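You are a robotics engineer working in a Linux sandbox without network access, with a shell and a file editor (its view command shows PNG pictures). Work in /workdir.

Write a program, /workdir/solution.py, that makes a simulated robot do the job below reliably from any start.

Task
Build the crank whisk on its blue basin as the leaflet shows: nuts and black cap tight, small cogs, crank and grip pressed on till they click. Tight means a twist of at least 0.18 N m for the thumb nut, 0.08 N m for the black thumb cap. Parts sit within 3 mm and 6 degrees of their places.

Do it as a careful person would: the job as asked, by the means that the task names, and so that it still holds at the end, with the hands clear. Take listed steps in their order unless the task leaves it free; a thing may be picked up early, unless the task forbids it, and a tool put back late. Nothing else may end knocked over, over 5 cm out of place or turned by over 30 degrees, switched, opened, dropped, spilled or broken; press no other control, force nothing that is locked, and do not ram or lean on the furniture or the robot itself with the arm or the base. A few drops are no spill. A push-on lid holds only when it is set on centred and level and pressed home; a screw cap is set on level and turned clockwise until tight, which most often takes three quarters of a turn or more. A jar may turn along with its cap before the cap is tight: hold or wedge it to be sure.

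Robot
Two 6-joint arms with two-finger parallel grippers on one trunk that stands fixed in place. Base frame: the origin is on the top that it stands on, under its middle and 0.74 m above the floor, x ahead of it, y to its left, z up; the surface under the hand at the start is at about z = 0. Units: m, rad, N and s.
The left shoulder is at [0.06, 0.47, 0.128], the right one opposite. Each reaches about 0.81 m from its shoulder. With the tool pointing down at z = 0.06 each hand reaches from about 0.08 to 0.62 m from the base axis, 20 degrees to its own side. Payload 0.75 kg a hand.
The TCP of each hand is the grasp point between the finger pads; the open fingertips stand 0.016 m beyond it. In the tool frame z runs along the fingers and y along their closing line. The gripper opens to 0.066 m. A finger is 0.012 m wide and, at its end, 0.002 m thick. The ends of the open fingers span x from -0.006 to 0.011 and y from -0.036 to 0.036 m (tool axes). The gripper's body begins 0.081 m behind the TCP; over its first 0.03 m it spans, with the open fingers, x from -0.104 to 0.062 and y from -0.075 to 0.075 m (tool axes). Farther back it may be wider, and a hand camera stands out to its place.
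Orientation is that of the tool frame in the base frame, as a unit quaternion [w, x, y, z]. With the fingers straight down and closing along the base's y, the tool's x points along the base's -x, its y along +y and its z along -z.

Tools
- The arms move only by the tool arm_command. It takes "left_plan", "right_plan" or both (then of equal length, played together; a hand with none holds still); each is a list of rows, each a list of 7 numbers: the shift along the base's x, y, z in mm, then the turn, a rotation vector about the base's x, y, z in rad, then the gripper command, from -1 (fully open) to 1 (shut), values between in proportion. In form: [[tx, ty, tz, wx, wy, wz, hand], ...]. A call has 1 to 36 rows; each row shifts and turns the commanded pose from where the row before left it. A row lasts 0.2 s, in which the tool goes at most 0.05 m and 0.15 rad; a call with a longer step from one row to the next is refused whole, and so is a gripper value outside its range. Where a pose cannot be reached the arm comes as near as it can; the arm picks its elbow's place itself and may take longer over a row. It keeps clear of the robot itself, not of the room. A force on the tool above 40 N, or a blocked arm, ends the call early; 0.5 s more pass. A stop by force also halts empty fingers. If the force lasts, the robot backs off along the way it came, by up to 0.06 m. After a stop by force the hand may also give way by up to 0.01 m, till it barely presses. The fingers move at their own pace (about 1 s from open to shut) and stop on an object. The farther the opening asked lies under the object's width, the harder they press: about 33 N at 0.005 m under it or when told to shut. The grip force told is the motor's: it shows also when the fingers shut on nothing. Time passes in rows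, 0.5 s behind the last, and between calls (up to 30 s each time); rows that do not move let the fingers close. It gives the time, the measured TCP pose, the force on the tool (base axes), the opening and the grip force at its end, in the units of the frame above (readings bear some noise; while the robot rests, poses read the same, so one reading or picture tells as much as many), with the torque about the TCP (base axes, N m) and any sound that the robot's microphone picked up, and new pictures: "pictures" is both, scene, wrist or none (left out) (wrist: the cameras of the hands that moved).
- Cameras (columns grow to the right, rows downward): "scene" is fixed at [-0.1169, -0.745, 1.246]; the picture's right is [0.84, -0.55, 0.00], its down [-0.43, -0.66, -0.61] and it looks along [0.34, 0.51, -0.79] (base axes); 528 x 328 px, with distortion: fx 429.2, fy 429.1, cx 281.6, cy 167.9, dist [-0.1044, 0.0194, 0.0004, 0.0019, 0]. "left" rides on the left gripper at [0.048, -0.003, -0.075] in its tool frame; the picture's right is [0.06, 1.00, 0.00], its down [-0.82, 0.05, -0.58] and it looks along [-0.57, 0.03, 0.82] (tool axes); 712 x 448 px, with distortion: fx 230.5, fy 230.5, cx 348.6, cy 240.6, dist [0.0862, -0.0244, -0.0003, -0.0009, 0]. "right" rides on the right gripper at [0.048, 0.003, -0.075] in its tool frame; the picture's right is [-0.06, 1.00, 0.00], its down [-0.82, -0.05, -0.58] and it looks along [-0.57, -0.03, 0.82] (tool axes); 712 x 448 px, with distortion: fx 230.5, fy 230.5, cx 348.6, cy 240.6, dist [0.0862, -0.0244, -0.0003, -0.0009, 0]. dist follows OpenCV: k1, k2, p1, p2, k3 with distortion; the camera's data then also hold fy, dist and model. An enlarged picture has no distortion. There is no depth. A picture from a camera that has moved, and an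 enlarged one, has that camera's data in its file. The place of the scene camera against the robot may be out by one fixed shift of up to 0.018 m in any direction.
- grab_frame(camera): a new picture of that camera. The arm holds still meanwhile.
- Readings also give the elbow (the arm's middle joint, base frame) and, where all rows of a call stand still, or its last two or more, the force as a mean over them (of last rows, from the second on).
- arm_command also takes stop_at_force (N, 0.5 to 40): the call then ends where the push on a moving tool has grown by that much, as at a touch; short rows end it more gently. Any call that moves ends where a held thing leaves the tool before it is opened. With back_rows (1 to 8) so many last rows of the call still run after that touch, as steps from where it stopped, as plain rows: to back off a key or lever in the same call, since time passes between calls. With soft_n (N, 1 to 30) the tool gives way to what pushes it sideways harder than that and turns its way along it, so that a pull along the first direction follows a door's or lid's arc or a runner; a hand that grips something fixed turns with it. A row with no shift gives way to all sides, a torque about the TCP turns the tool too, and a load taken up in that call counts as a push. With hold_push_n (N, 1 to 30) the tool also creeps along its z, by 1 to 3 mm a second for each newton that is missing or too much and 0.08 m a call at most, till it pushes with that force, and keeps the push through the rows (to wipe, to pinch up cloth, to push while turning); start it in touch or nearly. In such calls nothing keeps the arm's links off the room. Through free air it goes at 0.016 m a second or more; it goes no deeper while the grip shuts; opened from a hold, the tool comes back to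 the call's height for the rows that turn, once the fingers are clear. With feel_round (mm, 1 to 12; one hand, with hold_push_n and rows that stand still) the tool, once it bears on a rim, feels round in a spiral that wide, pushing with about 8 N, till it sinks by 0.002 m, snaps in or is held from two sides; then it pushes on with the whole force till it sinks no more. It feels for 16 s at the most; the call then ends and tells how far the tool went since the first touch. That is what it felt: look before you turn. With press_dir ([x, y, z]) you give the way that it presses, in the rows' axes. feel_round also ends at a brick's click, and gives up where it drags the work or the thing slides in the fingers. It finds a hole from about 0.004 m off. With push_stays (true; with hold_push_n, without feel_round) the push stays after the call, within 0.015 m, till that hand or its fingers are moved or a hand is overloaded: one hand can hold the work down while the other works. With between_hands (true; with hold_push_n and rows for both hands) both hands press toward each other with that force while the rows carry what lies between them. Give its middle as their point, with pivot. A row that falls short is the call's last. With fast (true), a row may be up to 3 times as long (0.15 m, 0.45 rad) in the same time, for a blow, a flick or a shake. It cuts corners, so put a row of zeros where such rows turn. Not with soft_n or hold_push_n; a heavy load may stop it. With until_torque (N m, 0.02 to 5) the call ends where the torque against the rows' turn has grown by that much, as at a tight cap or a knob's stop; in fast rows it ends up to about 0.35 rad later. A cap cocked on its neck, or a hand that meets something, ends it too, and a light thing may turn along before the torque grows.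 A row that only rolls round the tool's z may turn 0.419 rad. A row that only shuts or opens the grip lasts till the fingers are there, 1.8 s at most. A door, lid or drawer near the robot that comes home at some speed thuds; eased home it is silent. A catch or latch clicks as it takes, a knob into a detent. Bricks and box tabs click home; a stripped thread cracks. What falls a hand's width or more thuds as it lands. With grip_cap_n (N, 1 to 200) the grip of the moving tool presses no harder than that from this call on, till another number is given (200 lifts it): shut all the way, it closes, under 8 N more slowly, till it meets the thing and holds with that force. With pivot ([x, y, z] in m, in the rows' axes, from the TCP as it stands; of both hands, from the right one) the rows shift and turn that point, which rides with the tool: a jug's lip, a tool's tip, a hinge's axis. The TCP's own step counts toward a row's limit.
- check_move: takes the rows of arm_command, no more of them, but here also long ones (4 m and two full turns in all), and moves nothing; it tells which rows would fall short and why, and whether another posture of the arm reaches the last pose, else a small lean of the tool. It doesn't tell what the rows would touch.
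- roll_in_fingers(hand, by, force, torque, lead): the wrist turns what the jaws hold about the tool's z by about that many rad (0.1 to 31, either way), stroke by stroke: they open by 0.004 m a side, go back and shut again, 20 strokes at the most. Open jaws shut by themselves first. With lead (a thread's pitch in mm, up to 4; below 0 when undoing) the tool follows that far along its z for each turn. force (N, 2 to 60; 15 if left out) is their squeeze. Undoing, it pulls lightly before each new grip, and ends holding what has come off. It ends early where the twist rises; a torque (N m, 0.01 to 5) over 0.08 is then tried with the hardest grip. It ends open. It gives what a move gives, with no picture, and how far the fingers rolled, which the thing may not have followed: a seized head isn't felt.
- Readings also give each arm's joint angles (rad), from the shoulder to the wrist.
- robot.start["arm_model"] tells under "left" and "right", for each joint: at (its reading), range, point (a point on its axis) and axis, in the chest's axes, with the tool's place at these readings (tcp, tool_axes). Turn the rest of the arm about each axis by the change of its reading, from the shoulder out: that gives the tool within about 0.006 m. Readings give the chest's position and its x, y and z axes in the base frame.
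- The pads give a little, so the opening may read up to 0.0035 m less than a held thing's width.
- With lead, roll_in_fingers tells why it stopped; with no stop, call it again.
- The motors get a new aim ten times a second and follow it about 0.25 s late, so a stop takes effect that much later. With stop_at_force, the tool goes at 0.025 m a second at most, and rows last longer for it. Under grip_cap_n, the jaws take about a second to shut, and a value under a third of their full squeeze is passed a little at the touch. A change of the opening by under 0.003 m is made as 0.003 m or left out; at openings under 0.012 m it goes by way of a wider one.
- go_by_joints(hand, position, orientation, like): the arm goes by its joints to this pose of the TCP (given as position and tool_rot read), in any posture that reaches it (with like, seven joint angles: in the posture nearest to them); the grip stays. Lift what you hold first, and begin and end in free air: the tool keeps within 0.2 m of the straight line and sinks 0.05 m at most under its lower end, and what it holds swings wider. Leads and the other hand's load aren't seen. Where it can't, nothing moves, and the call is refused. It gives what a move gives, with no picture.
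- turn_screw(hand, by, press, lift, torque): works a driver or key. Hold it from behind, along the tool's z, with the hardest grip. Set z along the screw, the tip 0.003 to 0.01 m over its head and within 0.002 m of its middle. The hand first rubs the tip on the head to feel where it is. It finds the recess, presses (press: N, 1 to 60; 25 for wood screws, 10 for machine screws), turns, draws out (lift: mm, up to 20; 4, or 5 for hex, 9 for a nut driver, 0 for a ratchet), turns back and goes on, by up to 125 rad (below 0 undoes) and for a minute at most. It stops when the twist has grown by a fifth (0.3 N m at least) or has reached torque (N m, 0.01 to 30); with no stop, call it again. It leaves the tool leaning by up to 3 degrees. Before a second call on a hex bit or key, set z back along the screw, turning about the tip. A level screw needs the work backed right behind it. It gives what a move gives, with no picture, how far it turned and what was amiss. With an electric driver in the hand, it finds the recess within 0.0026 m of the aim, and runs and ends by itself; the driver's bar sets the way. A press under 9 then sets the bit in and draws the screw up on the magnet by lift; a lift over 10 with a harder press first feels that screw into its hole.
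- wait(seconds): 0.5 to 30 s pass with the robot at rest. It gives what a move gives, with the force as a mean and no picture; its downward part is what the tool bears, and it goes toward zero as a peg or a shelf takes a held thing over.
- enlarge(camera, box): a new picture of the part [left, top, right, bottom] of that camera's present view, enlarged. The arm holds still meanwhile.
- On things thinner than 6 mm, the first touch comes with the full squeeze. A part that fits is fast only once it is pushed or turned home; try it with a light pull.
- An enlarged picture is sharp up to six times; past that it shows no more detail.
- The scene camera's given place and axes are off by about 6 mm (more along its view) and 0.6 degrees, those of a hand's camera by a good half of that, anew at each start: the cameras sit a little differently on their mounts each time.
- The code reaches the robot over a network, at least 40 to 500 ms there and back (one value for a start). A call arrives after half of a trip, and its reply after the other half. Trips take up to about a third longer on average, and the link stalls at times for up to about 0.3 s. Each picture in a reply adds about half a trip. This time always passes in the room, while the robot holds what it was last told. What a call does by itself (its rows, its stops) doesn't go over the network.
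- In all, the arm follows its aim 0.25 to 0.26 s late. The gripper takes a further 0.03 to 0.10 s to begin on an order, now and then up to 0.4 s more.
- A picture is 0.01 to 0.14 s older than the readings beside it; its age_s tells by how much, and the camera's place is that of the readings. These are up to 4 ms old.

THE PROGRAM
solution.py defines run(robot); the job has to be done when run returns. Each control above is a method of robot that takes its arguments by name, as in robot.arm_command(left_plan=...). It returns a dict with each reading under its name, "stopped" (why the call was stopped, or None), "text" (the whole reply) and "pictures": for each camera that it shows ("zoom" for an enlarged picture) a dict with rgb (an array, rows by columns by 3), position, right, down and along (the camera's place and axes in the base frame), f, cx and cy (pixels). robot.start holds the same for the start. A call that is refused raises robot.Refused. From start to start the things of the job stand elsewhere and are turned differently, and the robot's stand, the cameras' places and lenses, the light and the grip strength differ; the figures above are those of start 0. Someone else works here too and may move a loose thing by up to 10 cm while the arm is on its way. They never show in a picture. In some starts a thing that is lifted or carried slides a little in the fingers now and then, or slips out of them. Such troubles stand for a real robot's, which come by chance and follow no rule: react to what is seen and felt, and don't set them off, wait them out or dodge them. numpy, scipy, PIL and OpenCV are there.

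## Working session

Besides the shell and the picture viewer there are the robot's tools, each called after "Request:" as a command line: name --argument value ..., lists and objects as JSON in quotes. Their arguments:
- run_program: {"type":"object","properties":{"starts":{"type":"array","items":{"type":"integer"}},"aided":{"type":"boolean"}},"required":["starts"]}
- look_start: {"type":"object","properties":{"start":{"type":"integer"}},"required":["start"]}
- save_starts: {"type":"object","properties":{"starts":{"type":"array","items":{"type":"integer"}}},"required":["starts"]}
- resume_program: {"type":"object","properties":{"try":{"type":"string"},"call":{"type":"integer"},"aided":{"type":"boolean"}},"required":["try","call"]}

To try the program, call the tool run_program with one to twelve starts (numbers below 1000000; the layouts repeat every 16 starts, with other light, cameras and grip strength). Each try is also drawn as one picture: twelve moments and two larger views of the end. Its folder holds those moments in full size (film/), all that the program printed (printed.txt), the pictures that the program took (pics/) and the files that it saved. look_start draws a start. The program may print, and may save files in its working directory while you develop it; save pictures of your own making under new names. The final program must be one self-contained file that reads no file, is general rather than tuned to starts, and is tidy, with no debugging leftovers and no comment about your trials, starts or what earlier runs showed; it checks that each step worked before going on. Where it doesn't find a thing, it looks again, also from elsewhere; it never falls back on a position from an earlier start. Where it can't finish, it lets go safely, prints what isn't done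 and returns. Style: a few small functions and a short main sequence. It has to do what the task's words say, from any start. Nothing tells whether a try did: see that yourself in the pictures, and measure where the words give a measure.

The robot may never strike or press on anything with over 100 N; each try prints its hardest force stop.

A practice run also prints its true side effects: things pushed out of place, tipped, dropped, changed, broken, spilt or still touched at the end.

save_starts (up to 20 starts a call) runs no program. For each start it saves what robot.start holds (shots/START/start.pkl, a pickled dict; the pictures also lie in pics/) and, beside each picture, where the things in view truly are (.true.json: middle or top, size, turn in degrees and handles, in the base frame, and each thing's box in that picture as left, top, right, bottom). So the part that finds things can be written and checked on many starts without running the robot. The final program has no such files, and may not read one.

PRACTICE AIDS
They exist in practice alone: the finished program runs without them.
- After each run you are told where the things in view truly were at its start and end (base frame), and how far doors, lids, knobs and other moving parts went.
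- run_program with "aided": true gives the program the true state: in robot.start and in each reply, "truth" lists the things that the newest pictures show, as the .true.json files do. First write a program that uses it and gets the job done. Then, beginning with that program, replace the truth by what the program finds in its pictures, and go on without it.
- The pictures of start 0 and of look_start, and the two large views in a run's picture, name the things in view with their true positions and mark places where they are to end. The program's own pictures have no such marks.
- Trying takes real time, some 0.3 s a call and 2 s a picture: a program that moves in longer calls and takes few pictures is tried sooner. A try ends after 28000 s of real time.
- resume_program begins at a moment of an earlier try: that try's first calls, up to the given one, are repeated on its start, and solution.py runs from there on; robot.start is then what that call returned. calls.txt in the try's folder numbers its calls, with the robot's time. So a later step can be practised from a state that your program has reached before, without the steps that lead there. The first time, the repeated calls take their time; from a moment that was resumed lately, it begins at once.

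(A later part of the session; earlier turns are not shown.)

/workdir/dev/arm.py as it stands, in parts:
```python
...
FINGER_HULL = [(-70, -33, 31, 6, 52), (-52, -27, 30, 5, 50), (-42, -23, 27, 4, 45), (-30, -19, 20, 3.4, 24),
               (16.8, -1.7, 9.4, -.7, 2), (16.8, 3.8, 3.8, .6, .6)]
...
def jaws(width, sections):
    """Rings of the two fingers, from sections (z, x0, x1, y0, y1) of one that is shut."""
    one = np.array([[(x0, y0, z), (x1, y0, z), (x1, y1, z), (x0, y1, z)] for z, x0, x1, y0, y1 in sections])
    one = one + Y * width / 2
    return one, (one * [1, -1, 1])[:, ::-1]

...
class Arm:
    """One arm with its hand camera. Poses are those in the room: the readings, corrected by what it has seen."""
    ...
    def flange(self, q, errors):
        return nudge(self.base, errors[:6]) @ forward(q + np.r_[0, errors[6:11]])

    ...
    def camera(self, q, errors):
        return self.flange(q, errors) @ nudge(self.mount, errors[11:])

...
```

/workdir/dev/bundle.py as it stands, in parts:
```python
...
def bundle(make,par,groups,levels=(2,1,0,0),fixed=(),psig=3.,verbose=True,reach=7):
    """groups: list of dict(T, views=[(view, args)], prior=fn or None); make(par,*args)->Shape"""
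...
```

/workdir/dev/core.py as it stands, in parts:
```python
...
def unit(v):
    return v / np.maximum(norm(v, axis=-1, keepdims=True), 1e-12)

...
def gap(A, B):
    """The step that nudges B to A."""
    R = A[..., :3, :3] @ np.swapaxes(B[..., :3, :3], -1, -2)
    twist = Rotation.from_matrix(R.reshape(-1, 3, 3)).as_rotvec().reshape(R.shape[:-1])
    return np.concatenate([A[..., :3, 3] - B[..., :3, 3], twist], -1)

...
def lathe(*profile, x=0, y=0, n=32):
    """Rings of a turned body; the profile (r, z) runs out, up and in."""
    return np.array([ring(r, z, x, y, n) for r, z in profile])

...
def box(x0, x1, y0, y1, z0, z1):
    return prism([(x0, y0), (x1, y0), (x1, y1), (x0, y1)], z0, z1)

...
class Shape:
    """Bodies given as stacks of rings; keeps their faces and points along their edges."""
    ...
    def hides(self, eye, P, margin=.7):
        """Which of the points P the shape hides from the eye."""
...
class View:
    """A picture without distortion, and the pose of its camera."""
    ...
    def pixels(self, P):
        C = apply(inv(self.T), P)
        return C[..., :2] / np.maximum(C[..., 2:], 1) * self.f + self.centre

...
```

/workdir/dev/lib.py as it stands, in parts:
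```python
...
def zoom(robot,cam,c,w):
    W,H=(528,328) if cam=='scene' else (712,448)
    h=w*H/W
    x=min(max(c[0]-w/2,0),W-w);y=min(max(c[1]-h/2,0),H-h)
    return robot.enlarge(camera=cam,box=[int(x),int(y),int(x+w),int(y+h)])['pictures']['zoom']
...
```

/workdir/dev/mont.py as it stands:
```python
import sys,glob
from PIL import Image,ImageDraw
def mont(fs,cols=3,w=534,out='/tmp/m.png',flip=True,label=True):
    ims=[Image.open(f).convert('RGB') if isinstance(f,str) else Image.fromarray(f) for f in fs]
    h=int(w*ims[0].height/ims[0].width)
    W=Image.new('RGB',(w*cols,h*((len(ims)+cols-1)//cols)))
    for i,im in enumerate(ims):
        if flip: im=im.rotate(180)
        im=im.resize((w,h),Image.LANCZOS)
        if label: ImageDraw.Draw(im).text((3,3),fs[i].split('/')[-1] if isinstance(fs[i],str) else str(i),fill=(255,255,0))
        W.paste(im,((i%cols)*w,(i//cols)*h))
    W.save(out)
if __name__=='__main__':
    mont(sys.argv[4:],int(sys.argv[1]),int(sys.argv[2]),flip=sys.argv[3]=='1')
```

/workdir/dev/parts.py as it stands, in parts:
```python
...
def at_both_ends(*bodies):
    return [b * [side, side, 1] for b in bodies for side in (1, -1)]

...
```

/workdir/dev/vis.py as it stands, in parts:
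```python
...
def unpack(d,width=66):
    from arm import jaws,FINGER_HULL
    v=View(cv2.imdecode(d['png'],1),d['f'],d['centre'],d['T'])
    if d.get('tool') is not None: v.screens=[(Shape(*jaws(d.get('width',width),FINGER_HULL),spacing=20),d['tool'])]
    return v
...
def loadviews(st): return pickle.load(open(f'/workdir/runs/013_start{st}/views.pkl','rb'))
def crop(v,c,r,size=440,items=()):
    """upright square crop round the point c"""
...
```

```bash
cd /workdir; grep -v '^   \[k' runs/014_start11/log.txt | grep -v '^sight' | cut -c1-220 | head -100
```

```text
bench 0.697 [338.86   5.37   9.37]
fingers right 0.62 [-0.44 -0.49 -2.52  0.19 -0.04  0.02]
fingers right 0.62 [-0.33 -0.56  0.09  0.08  0.03 -0.06]
errors [20.72 -9.43  2.13] [-0.22 -0.12  2.97 -0.02  0.07 -0.7   1.27  3.27] [-5.4  -0.85  8.  ] [0.01 0.04 0.07] [0.09 0.24 0.56 0.45 0.35 0.47 0.46 0.38 0.34 0.41 0.3  0.27]
bench 0.733 [339.   -25.25  14.03]
fingers left 0.68 [-0.24  0.05 -1.76 -0.05  0.01 -0.1 ]
fingers left 0.67 [-1.09  0.01  0.28 -0.06 -0.19 -0.15]
errors [  4.48 -24.79   2.99] [ 0.44 -0.16 -0.26  0.05  0.12  1.07  3.   -0.03] [-0.75 -0.41  1.52] [-0.21 -0.19  0.08] [0.36 0.19 0.46 0.21 0.57 0.47 0.38 0.29 0.19 0.39 0.32 0.33]
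  travel [ 127.34 -220.98  153.22] spare 5.0 top 332.957
orient guard 0.862 [0.   0.01 1.  ] -90.0 0
  travel [  41.84 -214.75  152.24] spare 5.0 top 152.72
orient guard 0.772 [-0.01  0.01  1.  ] -90.0 0
  travel [-147.95 -222.65  152.24] spare 5.0 top 157.602
orient crank 0.74 [-0.01 -0.03  1.  ] -97.0 0
  travel [  74.31 -415.86  150.24] spare 5.0 top 152.214
orient grip 0.669 [-0.93 -0.35  0.14] 21.0 85
  travel [-74.46 470.69 319.46] spare 23.273 top 329.9
  travel [ -76.06 -470.66  319.71] spare 5.0 top 319.712
== CK begun call 73 t 93.8
MOUNT beater 0.105 left [-0.11 -0.07 -0.99]
  travel [159.38 135.09 146.89] spare 5.0 top 322.882
  see beater 0.66 at [163.56 133.7   13.98] moved [ 0.56  0.7   1.98  0.05 -0.04 -0.18] sd [0.16 0.13 0.59] | err [0.51 0.65 1.98] tilt 0.1/0 yaw 120.0
  see beater 0.69 at [163.31 133.62  13.68] moved [-0.25 -0.09 -0.29 -0.03  0.04 -0.03] sd [0.18 0.12 0.56] | err [0.31 0.59 1.68] tilt 0.0/0 yaw 120.0
  steer [-0.51  2.77  5.47] [-0.07 -0.12 -0.25] [3.4, -3.6, 5.2]
  steer [-0.51 -0.9   0.26] [-0.17  0.01  0.43] [-0.2, -1.1, 3.6]
  held0 [13.62  1.25 94.52] [-0.13 -0.   -0.99]
  width 9.0 32.2
  see beater 0.78 at [164.9  131.73  50.92] moved [ 0.15 -0.66  2.6   0.09 -0.53  0.16] sd [0.17 0.12 0.49] | err [ 0.35 -0.02  1.92] tilt 0.6/1 yaw 120.0
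  held [13.65  0.78 92.67] [-0.13 -0.01 -0.99] width 9.0
  travel [  0.81  32.5  155.66] spare 5.0 top 244.631
  see beater 0.58 at [-2.26 39.36 54.08] moved [ 0.76 -0.91 -0.57 -0.17 -0.05  0.13] sd [0.14 0.17 0.55] | err [0.06 0.44 1.07] tilt 1.0/1 yaw 90.0
  held [13.66  0.69 92.61] [-0.13 -0.01 -0.99] width 9.0
  see basin 0.64 at [-0.08  0.32 11.63] moved [-0.08  0.32 -0.37 -0.05 -0.11  0.19] sd [0.3  0.32 0.3 ] | err [-0.2   0.37 -0.37] tilt 0.1/0 yaw -90.0
  see beater 0.56 at [-2.06 32.58 50.88] moved [ 0.45 -1.11 -0.28 -0.18 -0.08 -0.01] sd [0.14 0.18 0.54] | err [-0.82  1.07  1.87] tilt 0.6/1 yaw 91.0
  held [13.69  0.66 92.46] [-0.13 -0.01 -0.99] width 9.0
  see basin 0.63 at [-0.24  0.33 11.67] moved [-0.16  0.01  0.04 -0.08 -0.12  0.1 ] sd [0.28 0.31 0.27] | err [-0.37  0.42 -0.33] tilt 0.1/0 yaw -90.0
  steer [0.36 1.36 3.09] [ 0.02 -0.17 -0.06] [5.3, -8.5, 6.8]
  steer [-0.7  -2.21  6.05] [-0.6  -0.08  0.43] [-2.7, 3.8, 3.9]
  steer [ 1.15  0.13 -0.2 ] [ 0.16 -0.39  0.12] [2.2, -2.4, 4.5]
  steer [ 0.05 -0.21 -2.46] [-0.12 -0.22 -0.59] [11.5, -17.8, 2.4]
  see beater 0.61 at [-0.78 35.49 39.06] moved [-0.42  1.37 -0.15  1.32  0.8  -0.71] sd [0.13 0.16 0.5 ] | err [-0.22  1.31  2.05] tilt 1.3/1 yaw 89.0
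  held [16.    0.58 92.28] [-0.16 -0.01 -0.99] width 9.0
  see basin 0.62 at [-0.19  0.57 12.05] moved [ 0.05  0.24  0.38 -0.   -0.1   0.1 ] sd [0.28 0.32 0.27] | err [-0.3   0.57  0.05] tilt 0.1/0 yaw -90.0
== CK held beater call 101 t 120.2
  down 11 [-0.41  1.63  9.27] [0.66 0.06 0.28] [13.6, -18.3, 0.9]
  down 4 [-0.25  0.59  3.94] [-0.1   0.36 -0.23] [11.5, -17.7, 1.9]
  down -1 [ 0.46 -0.69  3.4 ] [-0.45 -0.51  0.17] [2.4, -2.8, 8.2]
  see beater 0.59 at [-0.55 34.38 25.47] moved [-0.59  0.5   0.01  0.8   0.82 -1.02] sd [0.14 0.17 0.51] | err [-0.25  1.03  1.46] tilt 0.5/0 yaw 91.0
  held [17.89  0.15 91.93] [-0.18  0.   -0.98] width 9.0
  see beater 0.57 at [-0.48 34.58 25.77] moved [ 0.08  0.2   0.3  -0.37 -0.37  0.06] sd [0.15 0.17 0.61] | err [-0.53  0.6   1.77] tilt 0.1/0 yaw 91.0
  seated [-0.05  0.02  3.72 -0.01 -0.06  0.28]
  see basin 0.64 at [-0.18  0.47 11.91] moved [ 0.01 -0.1  -0.14 -0.01 -0.11 -0.05] sd [0.28 0.31 0.28] | err [-0.3   0.49 -0.09] tilt 0.1/0 yaw -90.0
== CK done beater call 110 t 128.2
MOUNT beater 0.324 left [ 0.    0.13 -0.99]
  travel [ 70.46 280.21 146.89] spare 5.0 top 176.709
  see beater 0.67 at [ 74.09 278.97  14.19] moved [ 0.09  0.97  2.19  0.08 -0.06 -0.49] sd [0.17 0.13 0.59] | err [0.03 0.89 2.19] tilt 0.1/0 yaw -122.0
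  see beater 0.69 at [ 74.1  279.02  14.23] moved [ 0.01  0.05  0.04  0.02 -0.02  0.01] sd [0.17 0.12 0.54] | err [0.02 0.93 2.23] tilt 0.1/0 yaw -122.0
  steer [-0.92  1.83  0.6 ] [-0.14  0.09 -0.27] [0.8, -1.3, 6.1]
  steer [ 0.36 -1.06 -0.41] [-0.22  0.23 -0.02] [0.2, -1.8, 5.6]
  held0 [14.16  1.15 93.78] [-0.13 -0.01 -0.99]
  width 8.7 31.7
  see beater 0.76 at [ 76.41 279.55  43.61] moved [ 0.1  -1.08  1.35 -0.41 -0.29 44.82] sd [0.16 0.12 0.52] | err [0.17 0.35 2.61] tilt 0.3/0 yaw -122.0
  held [14.47  0.47 92.5 ] [-0.13 -0.   -0.99] width 8.7
  travel [ -2.1  -34.62 155.5 ] spare -12.483 top 337.21
    >> 143.9 left hand out of reach, approached as far as the arm can: row 18 (row 18: the arm is stretched; short by 0.009 m and 0.052 rad)
  see beater 0.76 at [-16.94  -9.56  54.15] moved [-0.74 -2.87 -0.23 -0.29  0.38  0.73] sd [0.17 0.12 0.5 ] | err [ 0.36 -0.52  2.1 ] tilt 2.4/2 yaw 121.0
  held [13.94  0.42 92.04] [-0.12 -0.   -0.99] width 8.7
  see basin 0.66 at [-0.09 -0.54 11.89] moved [ 0.1  -1.01 -0.01 -0.17  0.13 -0.49] sd [0.26 0.22 0.14] | err [ 0.05 -0.36 -0.11] tilt 0.2/0 yaw -90.0
  see beater 0.4 at [ -3.02 -23.07  40.83] moved [-0.66 -2.38 -0.91 -0.69  0.43  1.94] sd [0.19 0.14 0.62] | err [ 0.39 -1.    0.83] tilt 0.4/1 yaw 120.0
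  held [13.66 -0.94 93.24] [-0.11 -0.01 -0.99] width 8.7
  see basin 0.64 at [ 0.57 -1.55 12.3 ] moved [ 0.65 -1.01  0.4  -0.16  0.22 -0.03] sd [0.23 0.22 0.12] | err [ 0.8  -1.38  0.3 ] tilt 0.3/0 yaw -90.0
  steer [-4.72 12.39 -1.34] [-0.06 -0.09  0.15] [3.9, -2.3, 8.3]
  steer [-8.25  8.91 -1.68] [-0.49  0.16 -0.32] [-14.0, 22.4, -1.0]
  steer [-5.63 10.54 -1.58] [-0.16 -0.24 -0.09] [10.4, -15.7, 16.5]
  steer [-7.27 10.57 -3.5 ] [-0.02  0.14 -0.33] [0.1, 0.5, 15.7]
  see beater 0.36 at [ -6.79 -26.8   38.35] moved [ 0.02 -1.82 -0.45 -0.39 -0.03  4.72] sd [0.2  0.14 0.65] | err [ 0.3  -0.38 -1.66] tilt 0.4/2 yaw 121.0
  held [14.04 -2.36 94.38] [-0.11 -0.   -0.99] width 9.0
  see basin 0.66 at [ 0.54 -1.7  11.88] moved [-0.03 -0.15 -0.42 -0.11  0.27 -0.05] sd [0.23 0.19 0.12] | err [ 0.83 -1.59 -0.12] tilt 0.3/0 yaw -90.0
== CK held beater call 138 t 157.8
  down 11 [-5.01 12.02 14.9 ] [-0.3  -0.4   0.33] [6.6, -9.8, 21.2]
  down 4 [-3.67  7.78 12.28] [-1.   -0.59 -0.23] [-11.4, 21.7, 17.6]
  down -1 [-2.1   5.44 12.17] [-1.54 -0.66  0.26] [-11.0, 21.7, 27.9]
  see beater 0.17 at [ -4.   -31.    32.27] moved [-2.3  -0.74 -1.78 -0.78  1.91  0.39] sd [0.25 0.16 0.74] | err [ 2.21 -0.73 -7.79] tilt 2.6/5 yaw 118.0
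  held [13.07 -3.57 95.97] [-0.08 -0.   -1.  ] width 9.6
    >> 164.1 left hand out of reach, approached as far as the arm can: row 1 (row 1: the arm is stretched; short by 0.0 m and 0.087 rad)
  see beater 0.21 at [ -7.5  -31.03  30.32] moved [-3.5  -0.03 -1.95  0.76  0.5  26.43] sd [0.26 0.21 0.79] | err [-0.79 -4.08 -9.72] tilt 2.1/6 yaw 117.0
  seated [ -7.9    4.67   8.44  -2.12   0.27 -24.97]
  see basin 0.64 at [-0.44  0.23 11.48] moved [-0.98  1.93 -0.4   0.01  0.21  0.08] sd [0.23 0.16 0.11] | err [-0.22  0.22 -0.52] tilt 0.2/0 yaw -90.0
== CK done beater call 147 t 167.3
MOUNT bridge 0.114 left [ 0.09 -0.09 -0.99]
  travel [-12.95 302.95 114.89] spare 1.225 top 202.201
  see bridge 0.81 at [-10.01 301.19  25.88] moved [-0.01  1.19  1.88  0.14  0.06  0.02] sd [0.11 0.08 0.31] | err [0.03 1.1  1.88] tilt 0.1/0 yaw -90.0
  see bridge 0.82 at [ -9.92 301.28  25.72] moved [ 0.08  0.09 -0.16  0.02  0.01  0.04] sd [0.09 0.08 0.3 ] | err [0.12 1.18 1.72] tilt 0.2/0 yaw -90.0
  steer [-2.35 -0.16  1.34] [0.5  0.01 0.16] [2.4, 0.9, 6.4]
  steer [-0.67  0.27 -0.56] [0.25 0.13 0.49] [2.2, 0.6, 6.9]
  held0 [ 6.8   0.22 50.21] [-0.13  0.   -0.99]
  width 9.0 31.8
  see bridge 0.79 at [ -9.01 299.73  55.77] moved [ 0.53 -0.78  2.13 -0.54 -0.8   0.09] sd [0.09 0.1  0.35] | err [0.32 1.91 1.76] tilt 1.1/1 yaw -90.0
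  held [ 6.63  0.29 48.42] [-0.11 -0.   -0.99] width 9.0
  travel [  0.26  -0.64 205.33] spare 4.04 top 220.086
```

```bash
cd /workdir; cat dev/bundle.py; ls runs/014_start11/pics | head -8; cat runs/014_start11/pics/001_zoom.json; grep -v '^   \[k' runs/014_start0/log.txt | grep -v '^sight' | cut -c1-200 | sed -n '1,8p;20,46p'
```

```text
from vis import *
def bundle(make,par,groups,levels=(2,1,0,0),fixed=(),psig=3.,verbose=True,reach=7):
    """groups: list of dict(T, views=[(view, args)], prior=fn or None); make(par,*args)->Shape"""
    names=[k for k in par if k not in fixed]; p0=dict(par); n=len(names)
    for level in levels:
        cache={}
        def shapes(args):
            if args not in cache:
                S=make(par,*args); dS=[]
                for k in names:
                    R=make(dict(par,**{k:par[k]+.01}),*args).raw[S.edge_of]
                    dS.append((R[:,:3]+(R[:,3:6]-R[:,:3])*S.frac[:,None]-S.points)*100)
                cache[args]=S,np.array(dS)
            return cache[args]
        data=[]
        for g in groups:
            rows=[]
            for v,args in g['views']:
                S,dS=shapes(args); P,D=v.edges(S,g['T'],most=800)
                if len(P)<3: continue
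                off,st,sh=v.profile(P,D,level,reach)
                Js=np.einsum('kij,ij->ik',dS[:,v.last_k],sh@g['T'][:3,:3])
                rows.append((off,st,np.c_[sh,np.cross(P-g['T'][:3,3],sh),Js]))
            if not rows: data.append(None); continue
            r0,Jp=np.zeros(0),np.zeros((0,6))
            if g.get('prior'):
                r0=g['prior'](g['T']); Jp=np.stack([(g['prior'](nudge(g['T'],e*1e-4))-r0)*1e4 for e in np.eye(6)],1)
            data.append([*map(np.concatenate,zip(*rows)),r0,Jp,np.zeros(6)])
        ds=np.zeros(n)
        for width in (4,3,2.5,2,1.5,1.5,1.2,1.2,1,1,1) if level else (2.5,2,1.5,1.5,1.2,1.2,1,1,1):
            A=np.eye(n)/psig**2; b=np.array([p0[k]-par[k] for k in names])/psig**2; back=[]
            for g,d in zip(groups,data):
                if d is None: continue
                off,st,J,r0,Jp,step=d
                w=st*np.exp(-.5*((off-(J@np.r_[step,ds])[:,None])/width)**2); tot=w.sum(1)
                tg,tr=(w*off).sum(1)/(tot+1e-9),tot/(tot+.25)/12
                H=J.T@(J*tr[:,None]); gg=J.T@(tr*tg); g['H']=H[:6,:6].copy(); g['score']=w.max(1).mean()
                H[:6,:6]+=Jp.T@Jp+np.diag([1e-3]*3+[3]*3); gg[:6]-=Jp.T@r0
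                Hi=np.linalg.inv(H[:6,:6]); A+=H[6:,6:]-H[6:,:6]@Hi@H[:6,6:]; b+=gg[6:]-H[6:,:6]@Hi@gg[:6]
                back.append((d,Hi,gg[:6],H[:6,6:]))
            ds=np.linalg.solve(A,b)
            for d,Hi,gg,B in back: d[5]=Hi@(gg-B@ds)
        for g,d in zip(groups,data):
            if d is not None: g['T']=nudge(g['T'],d[5])
        par=dict(par,**{k:par[k]+x for k,x in zip(names,ds)})
    sd=np.sqrt(np.diag(np.linalg.inv(A)))
    if verbose: print(' '.join(f'{k}={par[k]:.2f}({s:.2f})' for k,s in zip(names,sd)),'| score',np.array([g.get('score',0) for g in groups])[:16])
    return par
000_left.json
000_left.png
000_right.json
000_right.png
000_scene.json
000_scene.png
005_zoom.json
005_zoom.png
bench 0.732 [353.95 -16.71  -7.14]
fingers right 0.62 [ 0.3  -1.44 -1.4   0.16 -0.01 -0.04]
fingers right 0.64 [ 1.18 -0.6  -0.48 -0.25 -0.   -0.31]
errors [ 14.33 -26.88   2.38] [-0.08  0.06  1.32  0.05 -0.14  0.89 -1.78  1.41] [-0.13  2.66  1.45] [-0.3  -0.02  0.32] [0.3  0.57 0.24 0.5  0.64 0.43 0.87 0.43 0.42 0.31 0.63 0.21]
bench 0.69 [345.46   3.65  -5.52]
fingers left 0.66 [ 0.18  2.17 -0.4  -0.    0.08 -0.53]
fingers left 0.66 [ 1.27  0.08  0.04 -0.27 -0.06 -0.16]
errors [13.54 12.28  1.15] [-0.16  0.64 -1.67 -0.25 -0.44  0.19  0.41 -1.84] [-1.62 -5.99  0.95] [-0.7  -0.33  0.43] [0.24 0.7  0.21 0.21 0.92 0.45 0.95 0.38 0.88 0.53 1.01 0.28]
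MOUNT beater 0.104 left [-0.07 -0.11 -0.99]
  travel [155.8  148.69 146.89] spare 5.0 top 314.625
  see beater 0.66 at [158.77 146.22  12.82] moved [-0.23  0.22  0.82  0.08 -0.02 44.56] sd [0.17 0.13 0.58] | err [-0.22  0.14  0.82] tilt 0.1/0 yaw 80.0
  see beater 0.68 at [159.93 146.03  12.37] moved [ 1.16 -0.19 -0.45 -0.01  0.18  0.08] sd [0.18 0.11 0.58] | err [ 1.12 -0.04  0.37] tilt 0.2/0 yaw 80.0
  steer [-1.29  2.13  1.3 ] [-0.23  0.02  0.01] [3.4, -2.3, 6.2]
  steer [ 1.58 -1.77  2.3 ] [-0.33 -0.44  0.01] [16.5, -13.0, 3.6]
  steer [ 1.33  1.95 -0.53] [ 0.36 -0.19 -0.17] [17.7, -14.4, 3.6]
  held0 [15.18 -2.34 93.5 ] [-0.13  0.01 -0.99]
  width 8.8 32.7
  see beater 0.8 at [158.7  147.74  43.81] moved [-0.19  2.85  3.31  0.23 -0.3   0.62] sd [0.17 0.11 0.49] | err [ 0.93 -0.42  0.81] tilt 0.3/0 yaw 81.0
  held [14.81  0.65 90.48] [-0.13  0.   -0.99] width 8.8
  travel [  0.83  30.91 153.64] spare 5.0 top 235.434
  see beater 0.54 at [-4.45 39.27 60.46] moved [-1.15  0.79 -0.13 -0.04 -0.1   0.1 ] sd [0.15 0.17 0.54] | err [-0.63  0.21  0.46] tilt 0.2/0 yaw 14.0
  held [14.9   0.71 90.33] [-0.13 -0.   -0.99] width 8.8
  see basin 0.67 at [-0.86 -0.29 11.24] moved [-0.86 -0.29 -0.76 -0.07  0.04  0.22] sd [0.31 0.32 0.32] | err [-0.82 -0.21 -0.76] tilt 0.1/0 yaw -90.0
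  see beater 0.56 at [-2.13 34.34 50.02] moved [-0.94  0.56 -0.71 -0.03  0.    0.14] sd [0.15 0.17 0.56] | err [-0.14  0.57  1.02] tilt 0.2/0 yaw 15.0
  held [14.85  0.75 90.48] [-0.13 -0.   -0.99] width 8.8
  see basin 0.64 at [-0.5  -0.03 11.46] moved [ 0.36  0.26  0.22 -0.07 -0.03  0.08] sd [0.28 0.3  0.29] | err [-0.53  0.04 -0.54] tilt 0.1/0 yaw -90.0
  steer [1.8  0.66 1.41] [ 0.05 -0.31 -0.12] [2.5, -4.2, 5.8]
  steer [ 2.42 -6.09  5.39] [-1.25 -0.45 -0.05] [5.7, -12.2, 17.1]
  steer [ 0.13 -1.86  4.71] [-0.61 -0.32 -0.39] [7.7, -14.8, 20.8]
  steer [ 1.09 -2.4   4.21] [-0.49 -0.49  0.29] [8.0, -13.3, 23.8]
  see beater 0.53 at [-0.79 31.39 46.67] moved [-1.21 -0.19  1.01 -0.18  0.37  2.93] sd [0.15 0.17 0.54] | err [0.06 0.03 0.67] tilt 0.7/1 yaw 18.0
  held [14.44  0.42 89.29] [-0.13  0.   -0.99] width 8.8
  see basin 0.62 at [-0.26 -0.12 11.29] moved [ 0.24 -0.09 -0.17 -0.12 -0.02  0.02] sd [0.29 0.3  0.27] | err [-0.29  0.01 -0.71] tilt 0.1/0 yaw -90.0
== CK held beater call 103 t 114.5
  down 11 [ 1.91 -5.26 22.78] [-1.34 -0.73  0.1 ] [7.6, -17.5, 31.8]cat: runs/014_start11/pics/001_zoom.json: No such file or directory
```

```bash
cd /workdir; ls runs/014_start0/k | tr '\n' ' '; cd dev; python - <<'EOF'
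from vis import *
ims=[]
for st in (0,11,14):
    for d in loadviews(st):
        if d['name']=='basin' and d.get('extra'):
            v=unpack(d)
            for y in (34,-34):
                P=np.array([0,y,36.]); uv=v.pixels(P)
                if norm(uv-[356,224])<60 and not __import__('parts').BASIN.shape.hides(v.T[:3,3]-12*Z,(P-12*Z)[None])[0]: ims.append((unit(v.T[:3,3]-P)[2],crop(v,P,20,360)))
ims.sort(key=lambda e:e[0]); print([round(e[0],2) for e in ims])
mont([e[1] for e in ims[:4]],4,360,flip=False)
EOF
```

```text
0001_bench.jpg 0002_sight.jpg 0003_sight.jpg 0004_sight.jpg 0005_sight.jpg 0006_sight.jpg 0007_fingers.jpg 0008_sight.jpg 0009_sight.jpg 0010_sight.jpg 0011_fingers.jpg 0012_sight.jpg 0013_bench.jpg 0014_sight.jpg 0015_sight.jpg 0016_sight.jpg 0017_sight.jpg 0018_sight.jpg 0019_fingers.jpg 0020_sight.jpg 0021_sight.jpg 0022_sight.jpg 0023_fingers.jpg 0024_sight.jpg 0025_orient.jpg 0026_orient.jpg 0027_orient.jpg 0028_orient.jpg 0029_beater.jpg 0030_beater.jpg 0031_beater.jpg 0032_beater.jpg 0033_basin.jpg 0034_beater.jpg 0035_basin.jpg 0036_beater.jpg 0037_basin.jpg 0038_beater.jpg 0039_beater.jpg 0040_basin.jpg 0041_beater.jpg 0042_beater.jpg 0043_beater.jpg 0044_beater.jpg 0045_basin.jpg 0046_beater.jpg 0047_basin.jpg 0048_beater.jpg 0049_basin.jpg 0050_beater.jpg 0051_beater.jpg 0052_basin.jpg 0053_bridge.jpg 0054_bridge.jpg 0055_bridge.jpg []Traceback (most recent call last):
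  File "<stdin>", line 11, in <module>
  File "/workdir/dev/mont.py", line 5, in mont
    h=int(w*ims[0].height/ims[0].width)
            ~~~^^^
IndexError: list index out of range
```

View /tmp/m.png

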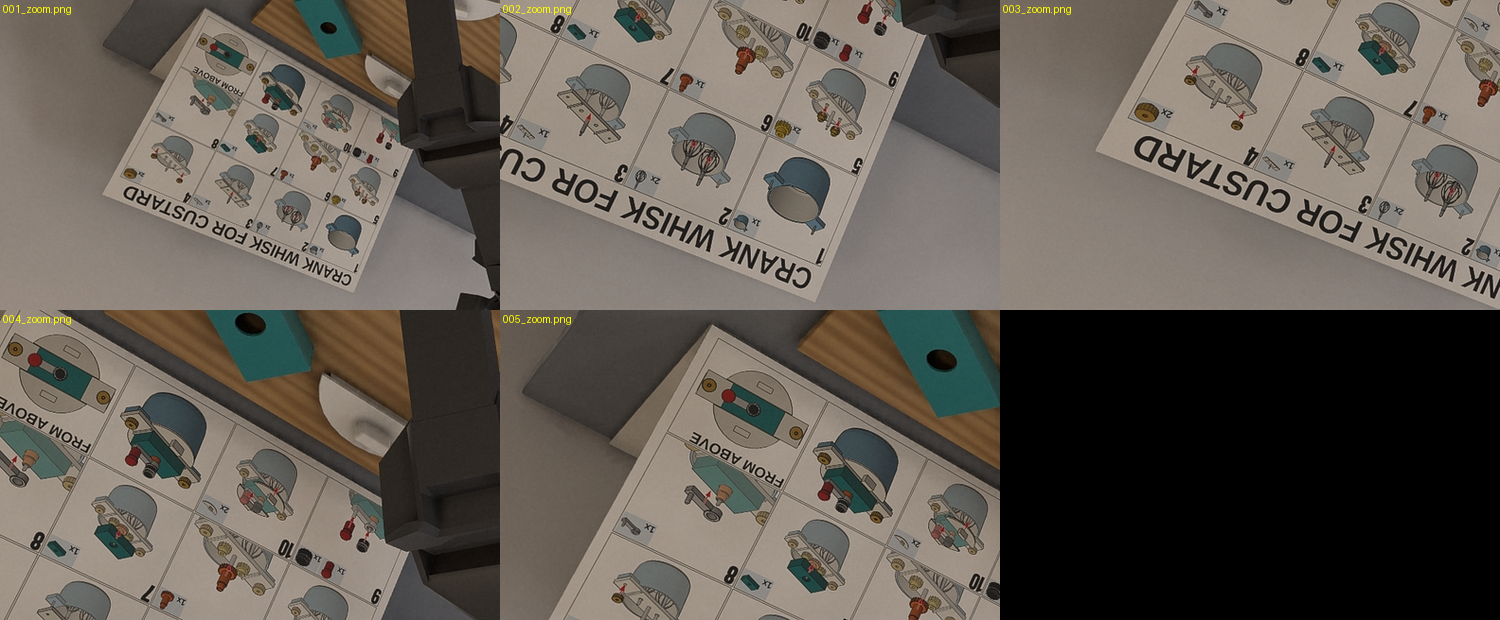

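```bash
cd /workdir/dev; python mont.py 2 712 1 ../runs/014_start0/k/00{32,33,36}* ../runs/014_start11/k/0040*
```

```text
(no output)
```

View /tmp/m.png

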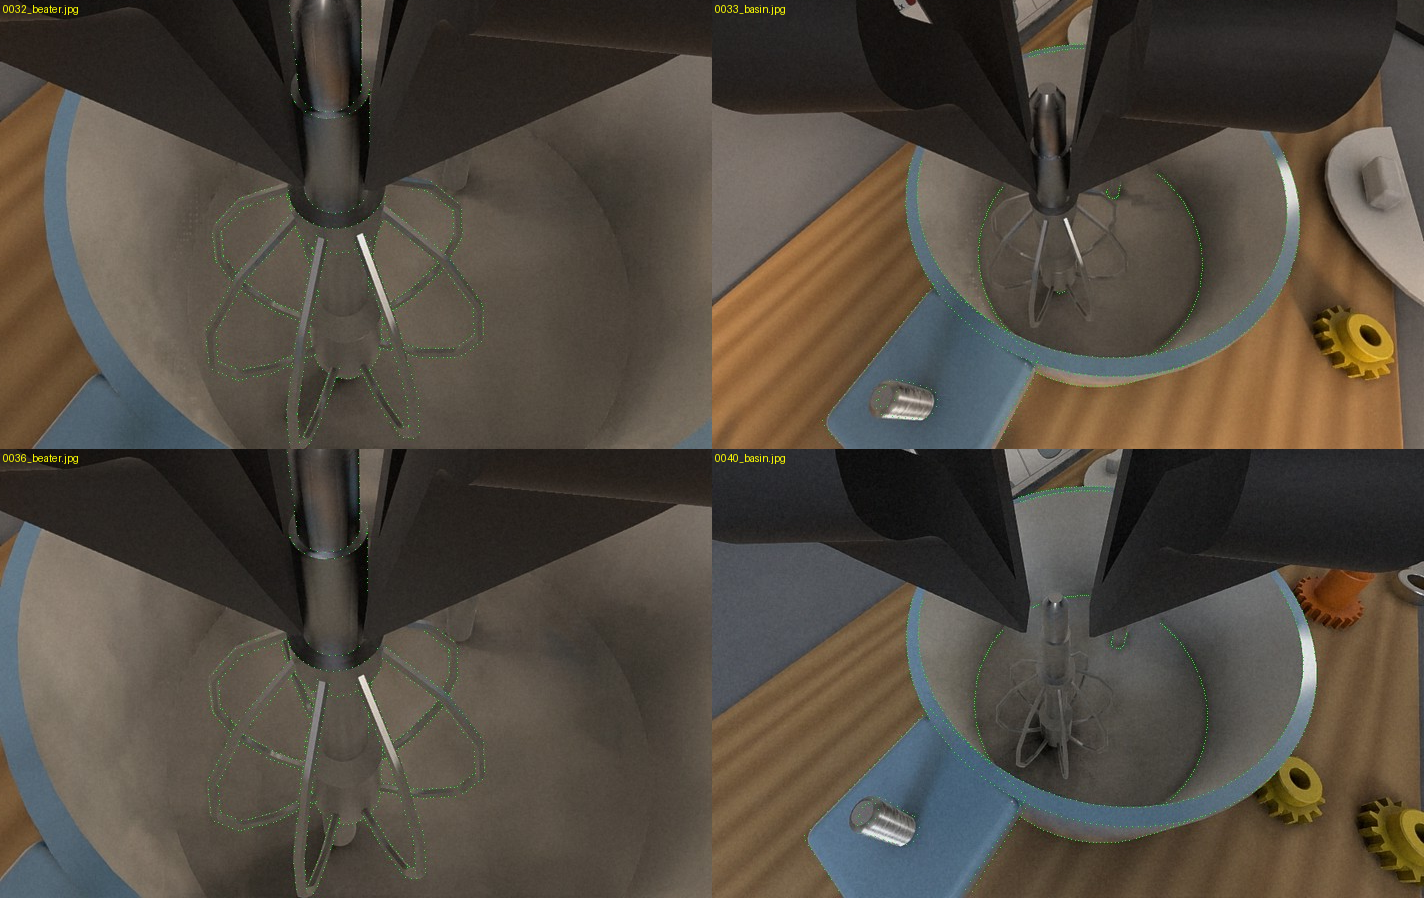

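```bash
cd /workdir/dev; cat > /tmp/benchfit.py <<'EOF'
import sys; sys.path.insert(0,'/workdir/dev')
from bundle import *
import glob,json
from types import SimpleNamespace as N
from arm import *
import parts
def make(par):
    p=N(**par)
    B=[lathe((p.rf,0),(p.rf,p.zf),(p.rb,p.zf+.2),(p.rm,23),(p.R,p.H),(p.Ri,p.H),(70.8,25),(p.rfl,p.zfl),(0,p.zfl),n=64),
       *parts.at_both_ends(box(-p.ey,p.ey,74,p.ex,p.ez0,p.ez1),lathe((p.sr,p.ez1),(p.sr,p.sz-1),(p.se,p.sz),(0,p.sz),y=97,n=16))]
    return Shape(box(-p.W,p.W,-p.L,p.L,p.b0,p.b1),*(b+12*Z for b in B),spacing=2)
par=dict(rf=66.2,zf=5.9,rb=71,rm=74.4,R=77.66,H=95.8,Ri=73.6,rfl=67,zfl=10.4,ey=19.6,ex=112.5,ez0=85,ez1=95.1,sr=3,sz=120,se=2.2,W=165,L=460,b0=0,b1=12)
G=[];A=[]
for st in (0,11):
    d=pickle.load(open(sorted(glob.glob(f'/workdir/runs/014_start{st}/ck/*'))[0],'rb'))
    fs=sorted(glob.glob(f'/workdir/runs/014_start{st}/pics/*zoom.png'))[:24]
    for j,ad in enumerate(d['arms'][::-1]):
        a=Arm.__new__(Arm); a.__dict__.update(ad); A.append((a,[]))
        for f,s in zip(fs[12*j:],a.sightings):
            m=json.load(open(f[:-3]+'json'))
            if s[5]: A[-1][1].append(None); continue
            v=View(np.array(Image.open(f).convert('RGB')),m['f'],(m['cx'],m['cy']),s[1],[(Shape(*jaws(66,FINGER_HULL),spacing=20),s[1]@inv(a.mount))])
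            G.append(dict(T=s[2],views=[(v,())])); A[-1][1].append(G[-1])
par=bundle(make,par,G,levels=(1,0,0,0),fixed=('R',),psig=1.5)
for a,gs in A:
    S=a.sightings
    def misfit(e):
        out=[]
        for (q,eye,seen,known,w,hand),g in zip(S,gs):
            if hand: seen_,thing=seen,a.flange(q,e[:17])@known
            else:
                C=inv(eye)@g['T']; C[:3,3]*=1+e[17]; seen_,thing=eye@C,known
            out.append(w@gap(eye@inv(a.camera(q,e[:17]))@thing,seen_))
        return np.r_[np.concatenate(out),e[:17]/a.DOUBT]
    from scipy.optimize import least_squares
    r=least_squares(misfit,np.r_[a.errors,0],x_scale=np.r_[a.DOUBT,.01]); print(a.side,'scale',r.x[17].round(4),np.sqrt(inv(r.jac.T@r.jac)[17,17]).round(4),r.cost,r.x[:3]-a.errors[:3])
EOF
OMP_NUM_THREADS=1 python /tmp/benchfit.py
```

```text
rf=66.20(1.50) zf=5.44(0.82) rb=74.39(0.26) rm=77.31(0.16) H=97.85(0.57) Ri=77.23(0.07) rfl=68.81(0.26) zfl=11.24(0.68) ey=20.60(0.09) ex=116.86(0.13) ez0=84.92(0.61) ez1=93.63(0.58) sr=0.08(0.12) sz=119.49(0.72) se=-0.24(0.36) W=168.80(0.24) L=468.36(0.86) b0=0.08(1.46) b1=10.71(0.65) | score [0.72 0.67 0.65 0.66 0.61 0.74 0.68 0.66 0.69 0.64 0.67 0.65 0.63 0.63 0.63 0.72]
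right scale -0.0252 0.0036 30.475065076888576 [-0.98 -0.39 -4.23]
left scale -0.0176 0.0035 35.56661368765051 [-2.96  2.4  -1.93]
right scale -0.0237 0.0036 25.49704810583321 [-1.45 -0.72 -3.98]
left scale -0.0239 0.0035 34.942143536388116 [-1.84  0.76 -4.44]
```

```bash
cd /workdir/dev; sed -i "s/levels=(1,0,0,0),fixed=('R',),psig=1.5/levels=(0,0,0,0),fixed=('R','ex','sr'),psig=1.,reach=4/" /tmp/benchfit.py; OMP_NUM_THREADS=1 python /tmp/benchfit.py
```

```text
rf=66.20(1.00) zf=6.06(0.67) rb=70.83(0.24) rm=74.14(0.14) H=95.46(0.40) Ri=73.21(0.06) rfl=66.92(0.25) zfl=13.17(0.53) ey=19.83(0.08) ez0=85.09(0.46) ez1=93.94(0.42) sz=119.40(0.47) se=2.57(0.18) W=164.68(0.20) L=460.08(0.70) b0=0.11(0.99) b1=11.27(0.49) | score [0.78 0.78 0.76 0.79 0.79 0.8  0.75 0.76 0.76 0.81 0.72 0.76 0.68 0.74 0.8  0.77]
right scale 0.0037 0.0037 10.674319640812634 [ 0.33  0.48 -0.25]
left scale 0.0075 0.0036 19.1466688984562 [-0.55  0.41  1.75]
right scale 0.0038 0.0037 8.645451805853925 [ 0.29  0.34 -0.19]
left scale 0.0009 0.0036 4.66298035817889 [ 0.33 -1.06 -0.82]
```

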